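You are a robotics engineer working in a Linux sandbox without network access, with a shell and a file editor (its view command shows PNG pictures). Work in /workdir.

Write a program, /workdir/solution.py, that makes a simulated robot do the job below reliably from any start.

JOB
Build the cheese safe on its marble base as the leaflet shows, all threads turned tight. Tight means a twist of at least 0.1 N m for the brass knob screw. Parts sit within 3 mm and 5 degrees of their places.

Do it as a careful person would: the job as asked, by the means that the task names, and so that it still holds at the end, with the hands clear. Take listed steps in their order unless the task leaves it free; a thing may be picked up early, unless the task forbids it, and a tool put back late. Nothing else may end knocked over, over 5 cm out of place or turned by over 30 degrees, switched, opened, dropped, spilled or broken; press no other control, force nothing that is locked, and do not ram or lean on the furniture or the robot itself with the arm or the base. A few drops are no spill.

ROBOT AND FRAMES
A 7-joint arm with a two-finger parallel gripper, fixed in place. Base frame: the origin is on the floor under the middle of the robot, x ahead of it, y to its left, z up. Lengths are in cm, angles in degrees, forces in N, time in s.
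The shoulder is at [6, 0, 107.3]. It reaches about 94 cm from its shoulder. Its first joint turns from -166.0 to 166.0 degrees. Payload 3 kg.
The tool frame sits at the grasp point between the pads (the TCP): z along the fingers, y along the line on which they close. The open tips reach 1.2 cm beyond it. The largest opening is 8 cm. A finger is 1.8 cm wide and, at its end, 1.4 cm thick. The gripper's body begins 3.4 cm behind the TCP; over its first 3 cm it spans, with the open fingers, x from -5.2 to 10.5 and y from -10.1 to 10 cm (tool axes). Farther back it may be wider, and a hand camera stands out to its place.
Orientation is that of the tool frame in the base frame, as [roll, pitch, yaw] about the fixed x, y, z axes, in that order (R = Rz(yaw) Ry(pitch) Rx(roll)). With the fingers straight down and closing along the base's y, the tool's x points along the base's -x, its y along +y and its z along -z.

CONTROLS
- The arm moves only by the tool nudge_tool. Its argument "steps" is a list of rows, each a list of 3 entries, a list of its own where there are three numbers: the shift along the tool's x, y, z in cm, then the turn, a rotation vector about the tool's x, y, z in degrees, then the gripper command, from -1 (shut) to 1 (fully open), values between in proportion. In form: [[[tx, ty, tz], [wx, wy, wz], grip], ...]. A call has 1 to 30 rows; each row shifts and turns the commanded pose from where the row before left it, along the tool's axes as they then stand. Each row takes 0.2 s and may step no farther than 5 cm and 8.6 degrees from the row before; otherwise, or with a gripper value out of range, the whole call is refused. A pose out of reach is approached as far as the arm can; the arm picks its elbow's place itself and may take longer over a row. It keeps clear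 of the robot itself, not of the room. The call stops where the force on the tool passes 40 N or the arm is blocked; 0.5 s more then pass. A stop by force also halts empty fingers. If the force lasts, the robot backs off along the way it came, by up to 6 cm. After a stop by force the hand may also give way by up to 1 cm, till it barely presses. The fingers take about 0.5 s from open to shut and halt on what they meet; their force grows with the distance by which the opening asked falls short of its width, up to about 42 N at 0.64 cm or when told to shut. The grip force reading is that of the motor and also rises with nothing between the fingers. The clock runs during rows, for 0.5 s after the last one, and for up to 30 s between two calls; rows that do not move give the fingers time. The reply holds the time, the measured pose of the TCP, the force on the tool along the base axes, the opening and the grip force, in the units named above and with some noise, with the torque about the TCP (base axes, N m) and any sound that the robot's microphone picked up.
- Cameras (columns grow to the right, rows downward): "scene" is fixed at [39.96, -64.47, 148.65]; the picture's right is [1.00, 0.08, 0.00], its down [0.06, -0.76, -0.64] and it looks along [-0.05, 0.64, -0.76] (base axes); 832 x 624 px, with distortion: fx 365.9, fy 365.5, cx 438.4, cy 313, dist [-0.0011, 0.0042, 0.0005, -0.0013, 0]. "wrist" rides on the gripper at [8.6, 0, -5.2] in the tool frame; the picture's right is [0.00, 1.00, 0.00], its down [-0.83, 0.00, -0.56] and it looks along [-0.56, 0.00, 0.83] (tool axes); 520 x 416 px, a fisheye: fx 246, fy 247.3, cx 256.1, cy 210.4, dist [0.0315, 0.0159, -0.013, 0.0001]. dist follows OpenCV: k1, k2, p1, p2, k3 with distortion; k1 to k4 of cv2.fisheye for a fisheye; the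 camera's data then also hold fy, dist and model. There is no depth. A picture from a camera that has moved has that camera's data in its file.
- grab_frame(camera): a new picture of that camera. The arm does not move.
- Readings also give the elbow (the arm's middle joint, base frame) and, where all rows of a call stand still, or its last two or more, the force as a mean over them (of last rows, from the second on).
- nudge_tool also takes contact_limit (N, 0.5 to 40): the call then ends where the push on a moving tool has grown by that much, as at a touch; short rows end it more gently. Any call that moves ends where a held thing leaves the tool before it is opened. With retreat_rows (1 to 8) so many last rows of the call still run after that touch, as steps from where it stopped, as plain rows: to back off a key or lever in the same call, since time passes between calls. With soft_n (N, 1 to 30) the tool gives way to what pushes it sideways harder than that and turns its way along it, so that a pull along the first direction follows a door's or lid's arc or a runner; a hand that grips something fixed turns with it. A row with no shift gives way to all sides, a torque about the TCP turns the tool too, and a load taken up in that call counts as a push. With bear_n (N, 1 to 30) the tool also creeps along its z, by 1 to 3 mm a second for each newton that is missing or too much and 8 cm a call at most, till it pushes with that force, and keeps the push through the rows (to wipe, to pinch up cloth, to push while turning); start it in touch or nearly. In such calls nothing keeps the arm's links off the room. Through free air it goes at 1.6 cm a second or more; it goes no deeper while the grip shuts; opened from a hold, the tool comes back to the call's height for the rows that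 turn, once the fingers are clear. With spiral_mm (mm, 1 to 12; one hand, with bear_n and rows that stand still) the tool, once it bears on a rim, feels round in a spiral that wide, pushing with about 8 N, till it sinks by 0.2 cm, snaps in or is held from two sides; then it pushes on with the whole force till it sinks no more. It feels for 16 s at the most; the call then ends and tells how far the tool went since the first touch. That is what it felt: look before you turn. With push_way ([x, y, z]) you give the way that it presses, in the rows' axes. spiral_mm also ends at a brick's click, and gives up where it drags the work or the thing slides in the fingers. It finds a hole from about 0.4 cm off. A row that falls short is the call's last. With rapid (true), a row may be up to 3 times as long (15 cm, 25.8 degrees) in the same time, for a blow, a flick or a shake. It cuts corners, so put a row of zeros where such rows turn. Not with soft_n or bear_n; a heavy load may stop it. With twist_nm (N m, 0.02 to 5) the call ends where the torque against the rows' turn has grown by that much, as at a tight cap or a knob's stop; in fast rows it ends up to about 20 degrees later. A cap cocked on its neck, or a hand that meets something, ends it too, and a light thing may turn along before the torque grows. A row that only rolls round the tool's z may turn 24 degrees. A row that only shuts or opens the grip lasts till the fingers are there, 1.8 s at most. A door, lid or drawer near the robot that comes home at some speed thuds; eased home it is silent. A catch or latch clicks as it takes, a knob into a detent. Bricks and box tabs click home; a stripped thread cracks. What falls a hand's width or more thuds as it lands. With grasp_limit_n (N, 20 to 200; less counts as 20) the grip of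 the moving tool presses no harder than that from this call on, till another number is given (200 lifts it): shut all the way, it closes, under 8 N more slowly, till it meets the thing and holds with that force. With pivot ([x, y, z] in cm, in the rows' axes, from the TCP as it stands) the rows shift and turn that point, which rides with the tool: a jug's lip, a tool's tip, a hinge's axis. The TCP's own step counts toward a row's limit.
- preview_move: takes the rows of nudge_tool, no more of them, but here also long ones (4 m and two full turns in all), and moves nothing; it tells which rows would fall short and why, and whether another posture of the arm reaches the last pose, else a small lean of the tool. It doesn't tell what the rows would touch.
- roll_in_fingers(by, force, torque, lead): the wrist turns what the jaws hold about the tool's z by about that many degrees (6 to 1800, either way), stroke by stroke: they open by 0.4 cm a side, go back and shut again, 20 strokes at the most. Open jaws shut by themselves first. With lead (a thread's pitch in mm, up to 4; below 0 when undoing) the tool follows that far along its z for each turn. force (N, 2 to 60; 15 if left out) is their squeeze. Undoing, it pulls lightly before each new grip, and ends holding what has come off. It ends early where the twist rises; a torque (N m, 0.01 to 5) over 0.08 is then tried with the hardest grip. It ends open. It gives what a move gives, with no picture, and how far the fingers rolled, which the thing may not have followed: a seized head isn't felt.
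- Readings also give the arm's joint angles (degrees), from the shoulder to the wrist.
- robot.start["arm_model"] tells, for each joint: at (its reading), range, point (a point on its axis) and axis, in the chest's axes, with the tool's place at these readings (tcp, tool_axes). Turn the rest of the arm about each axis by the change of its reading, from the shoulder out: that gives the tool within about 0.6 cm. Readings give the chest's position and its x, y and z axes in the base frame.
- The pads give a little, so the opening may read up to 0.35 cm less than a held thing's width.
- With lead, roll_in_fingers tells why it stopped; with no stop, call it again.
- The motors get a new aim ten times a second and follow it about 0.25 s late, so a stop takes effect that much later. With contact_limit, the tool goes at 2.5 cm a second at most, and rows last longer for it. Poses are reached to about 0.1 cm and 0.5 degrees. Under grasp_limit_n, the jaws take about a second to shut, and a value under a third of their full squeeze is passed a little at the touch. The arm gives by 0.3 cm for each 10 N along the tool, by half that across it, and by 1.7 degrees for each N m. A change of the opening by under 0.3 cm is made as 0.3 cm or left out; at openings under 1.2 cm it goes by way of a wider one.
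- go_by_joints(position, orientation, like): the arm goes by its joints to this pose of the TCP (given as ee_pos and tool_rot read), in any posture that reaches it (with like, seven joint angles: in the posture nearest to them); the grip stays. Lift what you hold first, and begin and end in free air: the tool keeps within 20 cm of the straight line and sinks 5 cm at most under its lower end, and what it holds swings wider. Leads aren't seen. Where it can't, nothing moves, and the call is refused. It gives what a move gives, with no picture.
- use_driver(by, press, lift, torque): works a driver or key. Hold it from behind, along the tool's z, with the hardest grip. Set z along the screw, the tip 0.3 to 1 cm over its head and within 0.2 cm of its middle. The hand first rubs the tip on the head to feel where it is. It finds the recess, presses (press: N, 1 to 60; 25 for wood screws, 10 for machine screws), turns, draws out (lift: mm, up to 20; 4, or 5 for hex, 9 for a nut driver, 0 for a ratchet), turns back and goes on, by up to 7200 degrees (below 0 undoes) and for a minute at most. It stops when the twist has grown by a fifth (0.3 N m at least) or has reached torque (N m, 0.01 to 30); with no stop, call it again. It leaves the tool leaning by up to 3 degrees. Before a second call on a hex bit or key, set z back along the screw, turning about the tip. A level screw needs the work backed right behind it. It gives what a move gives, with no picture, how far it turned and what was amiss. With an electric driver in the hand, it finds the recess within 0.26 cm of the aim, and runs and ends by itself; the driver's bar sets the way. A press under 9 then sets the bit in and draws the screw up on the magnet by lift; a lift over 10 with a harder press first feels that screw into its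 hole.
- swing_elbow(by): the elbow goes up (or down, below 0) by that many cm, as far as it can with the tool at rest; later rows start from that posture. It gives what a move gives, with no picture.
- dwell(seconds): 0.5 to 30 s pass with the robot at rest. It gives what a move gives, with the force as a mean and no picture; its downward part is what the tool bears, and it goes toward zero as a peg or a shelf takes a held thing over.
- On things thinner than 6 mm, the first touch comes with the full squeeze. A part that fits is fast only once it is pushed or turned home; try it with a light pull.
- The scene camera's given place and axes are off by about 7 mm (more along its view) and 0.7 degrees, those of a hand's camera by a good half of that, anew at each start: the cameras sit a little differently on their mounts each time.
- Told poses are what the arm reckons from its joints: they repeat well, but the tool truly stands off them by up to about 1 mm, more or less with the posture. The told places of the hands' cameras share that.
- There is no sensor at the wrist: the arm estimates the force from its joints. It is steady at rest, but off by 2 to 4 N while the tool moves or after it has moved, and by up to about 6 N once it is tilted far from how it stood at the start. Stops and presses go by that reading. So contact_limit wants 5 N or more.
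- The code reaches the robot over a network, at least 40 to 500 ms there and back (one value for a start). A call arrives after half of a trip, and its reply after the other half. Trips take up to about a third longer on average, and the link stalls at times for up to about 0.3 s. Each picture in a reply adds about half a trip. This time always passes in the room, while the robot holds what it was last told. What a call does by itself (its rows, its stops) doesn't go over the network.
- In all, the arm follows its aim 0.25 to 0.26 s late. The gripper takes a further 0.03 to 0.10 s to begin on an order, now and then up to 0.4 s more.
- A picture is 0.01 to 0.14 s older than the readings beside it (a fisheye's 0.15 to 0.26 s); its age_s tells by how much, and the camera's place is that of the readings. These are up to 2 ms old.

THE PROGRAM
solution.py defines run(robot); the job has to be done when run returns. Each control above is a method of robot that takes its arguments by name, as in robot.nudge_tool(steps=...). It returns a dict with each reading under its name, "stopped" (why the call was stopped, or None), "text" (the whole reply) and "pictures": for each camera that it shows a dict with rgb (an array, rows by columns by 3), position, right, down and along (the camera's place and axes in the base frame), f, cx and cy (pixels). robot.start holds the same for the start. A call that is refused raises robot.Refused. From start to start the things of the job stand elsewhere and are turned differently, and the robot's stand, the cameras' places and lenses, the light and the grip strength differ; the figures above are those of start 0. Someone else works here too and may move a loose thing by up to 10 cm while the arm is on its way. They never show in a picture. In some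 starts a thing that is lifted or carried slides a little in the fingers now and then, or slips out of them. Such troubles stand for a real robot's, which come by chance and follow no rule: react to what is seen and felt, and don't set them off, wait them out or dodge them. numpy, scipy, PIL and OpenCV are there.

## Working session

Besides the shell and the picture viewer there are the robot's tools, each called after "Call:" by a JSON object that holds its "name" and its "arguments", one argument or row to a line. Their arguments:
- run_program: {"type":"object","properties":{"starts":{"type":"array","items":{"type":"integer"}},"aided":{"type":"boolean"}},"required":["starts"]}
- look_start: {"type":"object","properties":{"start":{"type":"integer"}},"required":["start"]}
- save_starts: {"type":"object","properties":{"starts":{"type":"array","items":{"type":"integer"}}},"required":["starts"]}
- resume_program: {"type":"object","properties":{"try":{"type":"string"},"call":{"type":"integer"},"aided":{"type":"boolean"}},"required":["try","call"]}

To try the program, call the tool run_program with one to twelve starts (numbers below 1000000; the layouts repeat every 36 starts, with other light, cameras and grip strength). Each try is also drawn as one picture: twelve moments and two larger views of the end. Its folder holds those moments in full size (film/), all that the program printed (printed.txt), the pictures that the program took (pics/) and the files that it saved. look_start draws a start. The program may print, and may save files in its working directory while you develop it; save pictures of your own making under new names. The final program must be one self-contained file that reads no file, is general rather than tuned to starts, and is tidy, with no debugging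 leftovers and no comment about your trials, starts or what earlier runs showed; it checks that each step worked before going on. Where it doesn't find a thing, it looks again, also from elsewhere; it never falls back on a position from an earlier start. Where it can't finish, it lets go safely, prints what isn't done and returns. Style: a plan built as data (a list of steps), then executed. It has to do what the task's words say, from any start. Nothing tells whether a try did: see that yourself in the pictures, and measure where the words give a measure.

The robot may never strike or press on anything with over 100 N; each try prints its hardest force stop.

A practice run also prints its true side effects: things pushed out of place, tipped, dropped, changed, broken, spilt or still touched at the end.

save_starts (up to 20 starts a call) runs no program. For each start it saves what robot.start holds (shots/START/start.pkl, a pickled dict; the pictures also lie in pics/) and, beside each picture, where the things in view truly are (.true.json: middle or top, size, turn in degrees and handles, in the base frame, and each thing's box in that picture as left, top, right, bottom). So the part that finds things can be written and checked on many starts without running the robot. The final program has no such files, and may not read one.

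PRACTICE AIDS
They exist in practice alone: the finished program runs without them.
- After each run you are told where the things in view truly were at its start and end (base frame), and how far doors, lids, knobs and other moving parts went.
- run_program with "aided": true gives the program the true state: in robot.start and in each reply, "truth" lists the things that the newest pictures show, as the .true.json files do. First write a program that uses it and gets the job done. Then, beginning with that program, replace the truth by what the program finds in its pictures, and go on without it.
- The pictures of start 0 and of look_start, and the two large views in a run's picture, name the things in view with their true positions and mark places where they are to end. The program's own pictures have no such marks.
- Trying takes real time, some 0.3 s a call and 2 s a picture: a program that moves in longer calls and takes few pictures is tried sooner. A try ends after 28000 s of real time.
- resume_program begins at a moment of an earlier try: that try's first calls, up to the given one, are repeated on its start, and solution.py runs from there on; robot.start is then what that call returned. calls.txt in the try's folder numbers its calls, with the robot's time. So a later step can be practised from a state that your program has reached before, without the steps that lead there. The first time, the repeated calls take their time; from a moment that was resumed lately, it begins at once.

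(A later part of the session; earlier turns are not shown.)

```bash
cd /workdir; grep -v "^  \. \|^   view\|fallen driver\|^TRUTH .* \[\]$\|^guess\|^MOVED\|^TRUTH" runs/060_start35/trace.txt | cut -c1-140 | sed -n 5,22p; echo ===; awk '/STEP slide in panel 4/{f=1} /STEP put on the roof/{f=0} f' runs/058_start28/trace.txt | grep -v "^  \. \|^   view\|fallen\|^guess\|^MOVED" | cut -c1-150 | awk 'NR<34 || /TROUBLE|down|grasp/' | head -48
```

```text
grasp driver yaw -0.0 tilt 95.0 (0.99, 10.32, 86.09) [-0.45  0.   16.46] to None 90.0
width driver 3.2
   fit 81 held driver [15] q0.48 n73 [-0.03 -0.01  0.   -0.01  0.02  0.  ] | [64.66 10.64 78.51] -134.44 T [-0.03  0.1  -0.18] 106 tilt 6
   fit 82 held driver [16] q0.44 n70 [-0. -0.  0. -0.  0.  0.] | [64.82 10.62 76.83] -141.39 T [-0.07  0.08 -0.17] 99 tilt 6
down driver [0. 0. 0.] 0.0 0.15
   fit 95  block [20] q1.00 n86 [-0.03 -0.15 -0.    0.    0.   -0.25] | [66.94 19.69 74.06] -18.3 T [ 0.04 -0.11  0.11] -0 tilt 0
grasp driver yaw -90.0 tilt 70.0 (0.99, 18.04, 86.67) [ 0.    0.54 16.33] to block 0.0
width driver 3.35
   fit 98 held driver [23] q0.46 n82 [-0.09  0.03  0.    0.14  0.41 -0.  ] | [67.84 22.66 81.65] 161.52 T [-0.02  0.28 -0.05] -90 tilt 87
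   fit 99 held driver [24] q0.46 n81 [-0.12  0.04  0.    0.14  0.42 -0.  ] | [67.69 22.7  79.14] 161.52 T [ 0.    0.28 -0.06] -90 tilt 87
down driver [0. 0. 0.] 0.0 -0.12
   fit 100  driver [25] q0.56 n54 [-0.04 -0.05  0.02  1.09  0.31 -0.01] | [67.84 22.49 74.59] 161.7 T [-0.    0.29  0.09] -90 tilt 89
   fit 101  block [26] q0.71 n114 [ 0.05  0.1  -0.01  0.    0.   -0.15] | [66.99 19.79 74.06] -18.45 T [-0.01 -0.11  0.11] -0 tilt 0
   fit 102  block [27] q0.72 n120 [ 0.01 -0.   -0.    0.    0.   -0.01] | [67.   19.78 74.06] -18.46 T [-0.   -0.12  0.11] -0 tilt 0
   fit 103  driver [26, 27] q0.61 n166 [-0.01  0.04  0.01  2.    0.15  0.01] | [67.94 22.67 74.58] 161.56 T [0.07 0.32 0.07] -90 tilt 89
grasp driver yaw -90.0 tilt 0.0 (0.99, 2.0, 2.0) [ 0.   0.  17.7] to block 0.0
   fit 104  block [28] q0.79 n113 [-0.03  0.01 -0.    0.    0.   -0.04] | [66.97 19.79 74.06] -18.5 T [-0.03 -0.11  0.11] -0 tilt 0
   fit 105  block [29] q0.81 n115 [ 0.02  0.03 -0.01  0.    0.   -0.04] | [66.99 19.82 74.06] -18.54 T [-0.01 -0.08  0.11] -1 tilt 0
===
STEP slide in panel 4 call 333 cpu 112
grasp panel yaw 180.0 tilt 0.0 (0.98, 0.0, 0.0) [0.  0.  9.8] to base 0.0
   fit 212  rack [93] q1.00 n154 [-0.03  0.03 -0.02  0.    0.    0.05] | [63.26 33.69 73.99] 132.5 T [ 0.06 -0.01 -0.01] -179 tilt 0
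   fit 213  rack [94] q1.00 n154 [-0.01 -0.03 -0.05  0.    0.   -0.21] | [63.25 33.66 73.96] 132.29 T [ 0.05 -0.04 -0.04] -180 tilt 0
   fit 214  panel [93, 94] q0.99 n165 [-0.    0.   -0.    0.05 -0.06  0.04] | [67.69 37.69 74.81] 132.33 T [ 0.08 -0.01  0.06] -180 tilt 0
width panel 0.53
TROUBLE slide in panel 4 it slipped out of the fingers
SNAP slide in panel 4#19 call 346
elbow 4.68
TRACE panel [62.53 51.49 74.31]
TRUTH panel [([67.3, 48.1, 75.8], 39.0, 89)]
TRUTH panel [([67.3, 48.1, 75.8], 39.0, 89)]
grasp panel yaw 180.0 tilt 0.0 (0.06, 90.12, 90.12) [-5.2  0.   9.2] to base 0.0
width panel 0.53
elbow 4.58
   fit 265  base [105] q0.80 n550 [ 0.02 -0.05 -0.01  0.    0.    0.22] | [45.25 44.13 74.  ] 46.51 T [-0.05 -0.07 -0.02] 91 tilt 0
   fit 266 held panel [105] q0.67 n33 [ 1.87 -1.77  0.06 -6.94 -7.3  -0.01] | [52.03 47.31 89.89] -43.54 T [ 0.2  -0.39  0.06] -1 tilt 167
   fit 267 held panel [106] q0.79 n33 [-0.46  0.44 -0.16 -1.48 -1.57  0.07] | [49.69 49.53 87.11] -43.28 T [-0.34  0.16 -0.25] -0 tilt 177
   fit 268  base [106] q0.80 n366 [-0.02  0.06  0.01  0.    0.    0.22] | [45.23 44.19 74.01] 46.73 T [-0.07 -0.01 -0.01] 91 tilt 0
down panel [0. 0. 0.] 1.2 5.55
   fit 269 held panel [107] q0.35 n34 [ 0.43 -0.4   0.19 -5.46 -5.83 -0.  ] | [50.63 48.78 87.27] -43.04 T [-1.26  1.23 -1.82] -0 tilt 161
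   fit 270  base [107] q0.72 n358 [ 0.02  0.01 -0.01  0.    0.    0.05] | [45.25 44.2  74.  ] 46.77 T [-0.05  0.   -0.03] 91 tilt 0
down panel [0. 0. 0.] 1.2 5.71
   fit 271 held panel [108] q0.33 n33 [-0.57  0.53 -1.06  6.14  6.57  0.  ] | [49.45 49.82 86.17] -43.03 T [-1.15  1.09 -3.15] -0 tilt 161
   fit 272  base [108] q0.73 n354 [ 0.01 -0.   -0.02  0.    0.   -0.02] | [45.26 44.2  73.99] 46.75 T [-0.04  0.   -0.04] 91 tilt 0
down panel [0.  0.1 0. ] 1.2 5.9
   fit 273 held panel [109] q0.36 n33 [ 1.53 -1.42  0.91 -6.87 -7.29  0.08] | [51.7  47.79 88.05] -43.15 T [-0.29  0.28 -1.17] -0 tilt 161
   fit 274  base [109] q0.71 n356 [-0.03 -0.   -0.02  0.    0.   -0.06] | [45.23 44.2  73.99] 46.69 T [-0.07 -0.   -0.04] 91 tilt 0
down panel [ 0.  -0.1  0. ] 1.2 5.71
   fit 275 held panel [110] q0.31 n32 [ 1.91 -1.79  1.11 -6.85 -7.29  0.  ] | [51.77 47.44 88.28] -43.2 T [ 0.08 -0.1  -0.94] -0 tilt 161
   fit 276  base [110] q0.73 n346 [ 0.02  0.01 -0.03  0.    0.    0.  ] | [45.25 44.21 73.98] 46.7 T [-0.05  0.01 -0.04] 91 tilt 0
down panel [0.1 0.  0. ] 1.2 5.8
   fit 277 held panel [111] q0.44 n32 [ 1.5  -1.39  1.52 -6.93 -7.45 -0.01] | [51.48 47.85 88.75] -42.9 T [-0.4   0.32 -0.57] 0 tilt 161
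down panel [-0.1  0.   0. ] 1.2 5.76
down panel [0.1 0.1 0. ] 1.2 5.87
down panel [-0.1 -0.1  0. ] 1.2 5.77
down panel [ 0.1 -0.1  0. ] 1.2 5.9
down panel [-0.1  0.1  0. ] 1.2 5.79
down panel [0.  0.2 0. ] 1.2 6.03
down panel [ 0.  -0.2  0. ] 1.2 5.85
down panel [0.2 0.  0. ] 1.2 5.82
down panel [-0.2  0.   0. ] 1.2 5.71
TROUBLE slide in panel 4 the panel does not go in
down panel [-0.08  0.18  0.  ] 2.0 0.01
```

```bash
cd /workdir && wc -l src/*.py dev/dbg.py && ls
```

```text
   107 src/a_geometry.py
   149 src/b_shapes.py
   145 src/c_parts.py
   232 src/d_vision.py
   186 src/e_search.py
   225 src/e_tracing.py
   264 src/f_arm.py
   442 src/g_bench.py
   791 src/h_hands.py
   266 src/i_job.py
    81 dev/dbg.py
  2888 total
dev
pics
runs
shots
solution.py
src
src_v1
start0
view
```

```bash
cd /workdir && cat src/i_job.py && cat dev/build.py && cat dev/dbg.py
```

```text
# --------------------------------------------------------------------------------------- job

# For the parts that go over the rod: the height of the foot at the end, and the farthest that it may drop.
ON_ROD = {"sleeve": (SLAB, 11), "shelf": (SLAB + SLEEVE_HIGH, 7), "roof": (ROOF_SEAT, 0), "knob": (KNOB_SEAT, 0.3)}
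TWIST = 0.35            # N m, for the knob screw


class Job:
    """The steps of the job. Each raises Trouble if it did not work, and can then be run again."""

    def __init__(self, robot):
        self.robot, self.arm = robot, Arm(robot)
        self.bench = Bench(self.arm)
        self.hands = Hands(self.bench)
        self.base = self.views = None

    def find_base(self):
        bench = self.bench
        self.views = bench.survey()
        bench.things, bench.table_z = [], table_height_of(self.views)
        bench.table_tint = table_tint_of(self.views, bench.table_z)
        if not bench.discover("base", bench.chart(self.views), rough=True):
            raise Trouble("the base was not found")
        self.base = bench.one("base")
        if not bench.calibrate():
            raise Trouble("the base could not be measured")
        for view in self.views:
            view.tool = skewed(view.tool, self.arm.skew)

    def find_parts(self):
        bench = self.bench
        chart = bench.chart(self.views or bench.survey(turned=-8))
        self.views = None
        bench.find_table(chart)
        missing = [kind for kind in LOOKS if not bench.all(kind) and not bench.discover(kind, chart)]
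        if set(missing) - {"leaflet"}:
            raise Trouble("not found: " + ", ".join(missing))

    def slide_on(self, kind):
        """Puts a part over the rod; first slides the base aside if the rod is in the arm's way to it."""
        hands, part, (height, drop) = self.hands, self.bench.one(kind), ON_ROD[kind]
        seats = Seat(self.base, Pose(height * Z), ROD_TOP - height, drop).turned(90 if kind == "roof" else 30)
        if kind != "knob" and not (part.carrier or part.lost or part.fallen):
            if kind == "roof":      # in the hand it hides most of the view
                self.views_round(self.base, 45)
            hands.make_way(self.base, lambda: 0.1 - hands.best_grasp(part, seats, -1)[0], 12, *BY_ROD)
        hands.transfer(part, seats)

    def bring_base_near(self):
        """Draws the base nearer by its rod if the hand could not get over its far side."""
        self.hands.make_way(self.base, lambda: lack_of_reach(self.base.pose(OVER_SIDES)), 14, *BY_ROD)

    def clear_knob(self):
        """Slides the knob away from the base if the finished safe would leave the hand no room to take it."""
        knob = self.bench.one("knob")

        def lack():
            return 4.8 - norm(np.maximum(np.abs(self.base.pose.inverse()(knob.pose.p)[:2]) - 9.2, 0))

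        self.hands.make_way(knob, lack, 9, [grasp for _, grasp in grasps_of(knob, Pose())], HANDLING["knob"].width)

    def next_of(self, kind):
        """Of the parts of a kind that are not in the safe, one that is astray but not hemmed in, or the nearest."""
        return min((part for part in self.bench.all(kind) if part.lost or part.carrier is not self.base),
                   key=lambda part: (part.hemmed_in, isinstance(part.carrier, Thing) and not part.lost,
                                     norm(part.pose.p - SHOULDER)))

    def views_round(self, thing, *yaws):
        self.arm.grip(OPEN)
        return [self.hands.see(thing, lambda: Pose(thing.pose.p, pointing(azimuth(thing.pose.p) + yaw)))
                for yaw in yaws or (-35, 55, 145)]

    def read_grooves(self):
        """Finds which way each post's grooves face."""
        bench, stand = self.bench, self.bench.one("stand")
        views = self.views_round(stand)
        for post in bench.load(stand):
            fits = [bench.fit(post, views, (0.15, 0.15, 0.03, 0.5, 0.5, 2), post.pose @ Pose.upright((0, 0, 0), yaw))
                    for yaw in range(0, 360, 90)]
            post.pose = max(fits, key=lambda fit: fit.quality).pose
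            bench.mend_grooves(post, views)

    def set_post(self, corner):
        x, y = corner
        place = Pose.upright((x, y, SOCKET_FLOOR), heading((-x, -y)) - 45)
        self.hands.transfer(self.next_of("post"), [Seat(self.base, place, SLAB - SOCKET_FLOOR)])

    def measure_leans(self):
        """Measures how the posts lean in their sockets, and returns the views."""
        bench, views = self.bench, self.views_round(self.base)
        for post in bench.all("post"):
            post.pose = bench.fit(post, views, (0.02, 0.02, 0.02, 0.5, 0.5, 1), moves=LEANT_IN_HOLE, enough=0.75).pose
        self.hands.troubled = False
        return views

    def check_posts(self):
        """Measures the posts, and sets one anew if its grooves do not face the other posts."""
        bench = self.bench
        for corner in CORNERS:
            if all(post.lost or post.carrier is not self.base or norm(post.place.p[:2] - corner) > 2
                   for post in bench.all("post")):
                self.set_post(corner)
        views = self.measure_leans()
        for post in bench.all("post"):
            if bench.mend_grooves(post, views):
                post.hand_to(None)
                post.fallen = True
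                raise Trouble("a post is turned the wrong way")

    def bring_rack_near(self):
        """Draws the rack nearer by its nearest panel if the hand could not get at the farthest."""
        rack, rule, panel = self.bench.one("rack"), HANDLING["panel"], self.next_of("panel")
        tops = [(x, y, RACK_HIGH + rule.height + 0.9) for x, y in SLOTS]
        grasps = [panel.place @ Pose(rule.height * Z, pointing(yaw)) for yaw in (0, 180)]
        self.hands.make_way(rack, lambda: lack_of_reach(rack.pose(tops)), 4.5, grasps, rule.width, panel)

    def set_panel(self, side):
        panel = self.next_of("panel")
        if self.hands.troubled and panel.carrier is self.bench.one("rack") and not panel.lost:
            self.measure_leans()
        tops = [min((post.place(POST_HIGH * Z) for post in self.bench.all("post")),
                    key=lambda top: norm(top[:2] - CORNERS[corner % 4])) for corner in (side, side + 1)]
        place = Pose.upright((*(tops[0] + tops[1])[:2] / 2, SLAB), heading(tops[1] - tops[0]))
        self.hands.transfer(panel, Seat(self.base, place, POST_TOP - SLAB, 3).turned(180))

    def bring_block_near(self):
        """Draws the screwdriver's block nearer if the hand could not lift the screwdriver out."""
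        block, driver = self.bench.one("block"), self.bench.one("driver")
        self.hands.make_way(block, lambda: lack_of_reach(driver.pose(DRIVER_OUT)), 9, *BY_BLOCK)

    def push_block_back(self):
        block = self.bench.one("block")
        if norm(block.slid) > 2.5:
            self.hands.slide(block, -block.slid, *BY_BLOCK)

    def set_screw(self):
        """Puts the screw into the knob, turns it down with the fingers and feels how high its head stands."""
        arm, hands, base, screw = self.arm, self.hands, self.base, self.bench.one("screw")
        if screw not in self.bench.memory:
            self.bench.memorise(screw, [0.7 * screw.pose.p + 0.3 * base.pose.p, base.pose.p])
        hands.transfer(screw, Seat(base, Pose((KNOB_TOP - 0.9) * Z), 0.9, 0.4).turned(30))

        def tool():
            return Pose(base.pose((KNOB_TOP + 1.75) * Z), pointing(azimuth(base.pose.p) + 45))

        hands.see(base, tool)
        arm.grip(2.2)
        arm.creep(tool().raised(3))
        self.bench.confirm(base, arm.picture(), 0.15)
        arm.move(tool().raised(3))
        arm.creep(tool())
        arm.grip(0)
        if arm.width < 0.25:
            screw.lost = True
            raise Trouble("the screw is not in the knob")
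        for _ in range(3):
            arm.note(self.robot.roll_in_fingers(by=720, force=15, torque=0.06, lead=0.8))
            if arm.stopped:
                break
        arm.grip(2.2)
        arm.lift(4, 9)
        top = hands.touch(base.pose((KNOB_TOP + 0.4) * Z), tool().R) - KNOB_TOP
        dbg("screw top", top)
        screw.lost = top < 0.15
        if not 0.15 < top < 0.65:
            raise Trouble("the screw did not run in")
        screw.place = Pose((KNOB_TOP - 1.3) * Z)

    def take_driver(self):
        """Takes the screwdriver from its block, along its axis."""
        arm, bench, hands, driver = self.arm, self.bench, self.hands, self.bench.one("driver")
        if driver.home:
            hands.transfer(driver, hands.rests(driver))
        arm.grip(OPEN)
        views = []
        for yaw in (0, 90):
            R = min((pointing(driver.pose.yaw + yaw + flip) for flip in (0, 180)),
                    key=lambda R: abs(wrist_roll(Pose(driver.pose.p, R)) - 45))
            views.append(hands.see(driver, lambda: Pose(driver.pose.p - 2 * toward(hand_yaw(R)), R)))
        home = driver.home or Seat(driver.carrier, driver.place, BLOCK_HIGH - driver.place.p[2], 0.5)
        driver.pose = bench.fit(driver, views, (0.1, 0.1, 0.05, 0.7, 0.7, 0), frame=driver.pose.raised(2),
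                                moves=LEANT_IN_HOLE).pose
        driver.home = home
        hands.pick(driver, home.turned(180))

    def tighten(self):
        arm, bench, hands, base, driver = self.arm, self.bench, self.hands, self.base, self.bench.one("driver")
        rule = HANDLING["driver"]
        self.take_driver()

        def tool(offset=np.zeros(3)):
            R = pointing(azimuth(base.pose.p) + 45)
            return Pose(base.pose(offset + (KNOB_TOP + 1.0) * Z) - R @ driver.place.p, R)

        def check_hold(view):
            hands.measure_hold(driver, view)
            if arm.width < rule.width - 0.3 or tilt_of(driver.place) > 3:
                raise Trouble("the screwdriver has shifted in the fingers")

        check_hold(hands.see(base, tool))
        for offset in OFFSETS[:6]:
            arm.creep(tool())
            view = arm.picture()
            check_hold(view)
            bench.confirm(base, view, 0.15)
            arm.move(tool(offset))
            reply = self.robot.use_driver(by=720, press=10, lift=4, torque=TWIST)
            arm.note(reply)
            depth = driver.pose.p[2] - base.pose.p[2] - KNOB_TOP
            dbg("driven", reply.get("turned"), arm.stopped, depth)
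            arm.move(arm.aim.raised(1.5))
            if "twist" in (reply["stopped"] or "") and depth < 0.7:
                return
        raise Trouble("the screw did not come tight")

    def return_driver(self):
        driver = self.bench.one("driver")
        self.hands.transfer(driver, self.hands.rests(driver))

    def withdraw(self):
        """Sets down what the hand still holds, and takes the hand up and away."""
        if self.hands.held:
            self.hands.put_away(self.hands.held)
        if self.bench.table:
            self.bench.fly(self.arm.aim)


PLAN = ([("find the base", Job.find_base), ("find the parts", Job.find_parts),
         ("slide the sleeve over the rod", Job.slide_on, "sleeve"),
         ("slide the shelf over the rod", Job.slide_on, "shelf"),
         ("bring the base within reach", Job.bring_base_near), ("make room round the knob", Job.clear_knob),
         ("see how the posts are turned", Job.read_grooves)]
        + [(f"set post {i + 1}", Job.set_post, corner) for i, corner in enumerate(CORNERS)]
        + [("check the posts", Job.check_posts), ("bring the panels within reach", Job.bring_rack_near)]
        + [(f"slide in panel {side + 1}", Job.set_panel, side) for side in range(4)]
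        + [("put on the roof", Job.slide_on, "roof"), ("put on the knob", Job.slide_on, "knob"),
           ("bring the screwdriver within reach", Job.bring_block_near),
           ("run the screw into the knob", Job.set_screw), ("tighten the screw", Job.tighten),
           ("put the screwdriver back", Job.return_driver), ("push its block back", Job.push_block_back),
           ("take the hand away", Job.withdraw)])


def attempt(job, name, step, *arguments):
    """Runs a step until it has worked, twelve times at the most; tells whether it did."""
    dbg_step(job, name)
    for failures in range(12):
        try:
            if failures:
                job.hands.recover()
            step(job, *arguments)
            return True
        except (Trouble, job.robot.Refused) as trouble:
            print(f"{name}: {trouble}")
            dbg("TROUBLE", name, trouble)
    return False


def run(robot):
    job = Job(robot)
    for index, entry in enumerate(PLAN):
        if not attempt(job, *entry):
            attempt(job, *PLAN[-1])
            print("Not done: " + "; ".join(name for name, *_ in PLAN[index:-1]) + ".")
            return
    print("The cheese safe is built.")
"""build.py [final] | [resume RUN 'step name'] | [tail files]"""
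import glob,sys,re,pickle
s=''.join(open(f).read() for f in sorted(glob.glob('/workdir/src/*.py')))
a=sys.argv[1:]
if a[:1]==['final']:
    s=''.join(l for l in s.splitlines(True) if not re.match(r'\s*dbg\w*\(',l))
else:
    s+=open('/workdir/dev/dbg.py').read()
    if a[:1]==['resume']:
        import numpy as np
        folder=glob.glob(f'/workdir/runs/{a[1]}*')[0]; st=[x for x in pickle.load(open(folder+'/rec.pkl','rb'))['steps'] if x['name'].startswith(a[2]) and ('#' in x['name'])==('#' in a[2])][-1]
        if not isinstance(st['table'][2],tuple):
            g={}; exec(open('/workdir/dev/lib.py').read(),g); t=g['table_of'](g['Run'](folder.split('/')[-1]),st); st['table']=(*st['table'][:2],(t.p,t.R))
        s+=f"\nRESUME=(pickle.loads({pickle.dumps(st)!r}),{st['name']!r})\n"; print('resume',folder.split('workdir/')[1],'call',st['call']); a=a[3:]
    for f in a: s+=open(f).read()
open('/workdir/solution.py','w').write(s); compile(s,'solution.py','exec')


import pickle, time, atexit
np.set_printoptions(suppress=True, precision=2, linewidth=200)
_SKIP=('clock','ee_pos','tool_rot','wrist_force','torque','width','grasp_force','joint angles','elbow','chest position','chest axes','mean force','stopped')
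_LOG=open('trace.txt','w'); _REC=dict(views=[],fits=[],steps=[],shapes={}); _N=[0]
_NAMES={'marble base':'base','beech spacer sleeve':'sleeve','round cheese shelf':'shelf','grooved post':'post','gauze panel':'panel','green safe roof':'roof','white china knob':'knob','brass knob screw':'screw','post holder':'stand','panel holder':'rack','screwdriver holder':'block','cross screwdriver':'driver'}
def dbg(*a): print(*[round(float(x),2) if isinstance(x,(float,np.floating)) else tuple(round(float(y),2) for y in x) if isinstance(x,tuple) else x for x in a],file=_LOG,flush=True)
def dbg_reply(o):
    _REC.setdefault('arm',[]).append((_N[0],o['ee_pos'],o['tool_rot'],o['elbow'],o['joint angles']))
    dbg('  .',_N[0],o['clock'],o['ee_pos'],o['tool_rot'],o.get('mean force',o['wrist_force']),'E%s J%s'%(o['elbow'],o['joint angles']) if 0 else '',o['width'],(o['stopped'] or '')[:90],*[l[:200] for l in o['text'].split('\n') if l.split(':')[0] not in _SKIP and not l.startswith(('joints allow','stopped in row','truth'))])
def dbg_fit(kind,views,shape,pose,fit,tag=''):
    dbg('   fit',len(_REC['fits']),tag,kind,[v.index for v in views],'q%.2f'%fit.quality,'n%d'%fit.count,np.r_[fit.pose.p-pose.p,turn_of(fit.pose.R@pose.R.T)],'|',fit.pose.p,fit.pose.yaw,_truth(kind,fit.pose,views[-1]))
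    _REC['fits'].append((kind,tag,[(v.index,v.camera.p,v.camera.R,[(_key(s),p.p,p.R) for s,p in v.blockers]) for v in views],_key(shape),pose.p,pose.R,fit.pose.p,fit.pose.R,fit.quality))
def _key(s):
    k=hash((s.rows.round(2).tobytes(),len(s.solids),len(s.walls))); _REC['shapes'].setdefault(k,(s.rows.astype(np.float32),s.walls,s.solids)); return k
def _truth(kind,pose,v):
    T=[t for t in v.truth if _NAMES.get(t['name'])==kind]
    if not T: return ''
    mid=pose([0,0,SHAPES[kind].cloud[:,2].max()/2]); t=min(T,key=lambda t:norm(t['centre']-mid))
    return f"T {mid-t['centre']} {wrap(pose.yaw-t['yaw']):.0f} tilt {t['tilt']}"
def _state(b):
    P=lambda p:None if p is None else (p.p,p.R)
    return dict(call=_N[0],mount=P(b.arm.mount),told=P(b.arm.told_mount),opening=b.arm.opening,skew=b.arm.skew,table=(b.table_z,b.table_tint,P(b.table)),
        things=[(t.kind,P(t.place),-1 if t.carrier is b.arm else b.things.index(t.carrier) if t.carrier else None) for t in b.things],
        extra=[(t.lost,t.fallen,None if t.colours is None or not(t.lost or t.fallen or t.carrier is b.arm or t.kind in('driver','screw')) else (np.flatnonzero(t.colours>1e-6).astype(np.int32),t.colours[t.colours>1e-6]),t.home and (b.things.index(t.home.carrier),P(t.home.place),t.home.mouth,t.home.drop)) for t in b.things])
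def dbg_guess(b,part,views,low,high,count,hunch):
    _REC.setdefault('guesses',[]).append(dict(_state(b),part=b.things.index(part),views=[v.index for v in views],earlier=[v.earlier and v.earlier.index for v in views],box=(np.array(low),np.array(high),count),hunch=hunch and (hunch.p,hunch.R)))
def dbg_step(job,name):
    dbg('STEP',name,'call',_N[0],'cpu %.0f'%time.process_time()); b=job.bench; P=lambda p:None if p is None else (p.p,p.R)
    _REC['steps'].append(dict(_state(b),name=name)); _STEP[0]=name; _JOB[0]=job
_STEP=[None]; _JOB=[None]
_picture=Arm.picture
def _pic(self):
    v=_picture(self); v.index=len(_REC['views']); v.truth=_LAST[0].get('truth',[])
    _REC['views'].append(dict(call=_N[0],tool=(v.tool.p,v.tool.R),width=self.width,f=v.focal,c=v.centre,dist=v.distortion,truth=v.truth)); dbg('   view',v.index,'call',_N[0]); return v
Arm.picture=_pic; _LAST=[None]
_SEEN={}
def _watch(o):
    for t in o.get('truth',[]):
        k=_NAMES.get(t['name'],t['name'])
        if k in('post','panel'): continue
        c=np.array(t['centre']); old=_SEEN.get(k); _SEEN[k]=(c,_N[0])
        if old is not None and norm(c-old[0])>1 and abs(c[2]-old[0][2])<.3 and c[2]<(83 if k=='base' else 77): dbg('MOVED',k,old[0],'->',c,'calls',old[1],_N[0])
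def dbg_truth(kind):
    dbg('TRUTH',kind,[(t['centre'],t['yaw'],t['tilt']) for t in _LAST[0].get('truth',[]) if _NAMES.get(t['name'])==kind and (kind not in('post','panel') or t['tilt']>3 or abs(t['centre'][2]-80.8)>.3 and kind=='post' or kind=='panel' and min(abs(t['centre'][2]-z) for z in (79.7,81.1))>.3)])
class _Robot:
    def __init__(s,r): s._r=r; s.start=r.start; s.Refused=r.Refused
    def __getattr__(s,n):
        def call(**k):
            if _N[0]>CAP[0]: raise SystemExit('too many calls')
            _N[0]+=1; _LAST[0]=getattr(s._r,n)(**k); _watch(_LAST[0]); return _LAST[0]
        return call
_run=run
RESUME=None; CAP=[850]; TRIES=[99]
_recover=Hands.recover
def _rec(self):
    TRIES[0]-=1
    if TRIES[0]<0: raise SystemExit('too many troubles')
    _recover(self); _REC['steps'].append(dict(_state(self.bench),name=_STEP[0]+'#%d'%len(_REC['steps']))); dbg('SNAP',_REC['steps'][-1]['name'],'call',_N[0])
Hands.recover=_rec
def run(robot):
    robot=_Robot(robot)
    try:
        if RESUME:
            folder,name=RESUME; st=[s for s in pickle.load(open(f'/workdir/runs/{folder}/rec.pkl','rb'))['steps'] if s['name']==name][-1] if isinstance(folder,str) else folder
            _N[0]=st['call']; robot.start=dict(robot.start); robot.start['pictures']=robot.grab_frame(camera='wrist')['pictures']
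            init=Job.__init__
            def restore(job,r):
                init(job,r); b=job.bench; job.arm.mount=Pose(*st['mount']); job.arm.told_mount=Pose(*st['told']); job.arm.opening=st['opening']; job.arm.skew=st.get('skew',np.zeros(2)); job.arm.aim=skewed(job.arm.aim,job.arm.skew); b.table_z,b.table_tint,b.table=*st['table'][:2],Pose(*st['table'][2])
                b.things=[Thing(k,Pose(*p)) for k,p,_ in st['things']]
                for t,(_,_,c) in zip(b.things,st['things']): t.carrier=None if c is None else job.arm if c<0 else b.things[c]
                for t,(l,f,c,h) in zip(b.things,st.get('extra',[])):
                    t.lost,t.fallen=l,f; t.home=h and Seat(b.things[h[0]],Pose(*h[1]),h[2],h[3])
                    if c: t.colours=np.zeros(np.prod(BINS),np.float32); t.colours[c[0]]=c[1]
                if job.hands.held: job.hands.goals=job.hands.rests(job.hands.held)
                job.base=b.one('base'); job.views=None; job.arm.picture()
            Job.__init__=restore; del PLAN[:[p[0] for p in PLAN].index(name.split('#')[0])]
        _run(robot)
    finally:
        dbg('END cpu %.0f'%time.process_time()); pickle.dump(_REC,open('rec.pkl','wb'))
```

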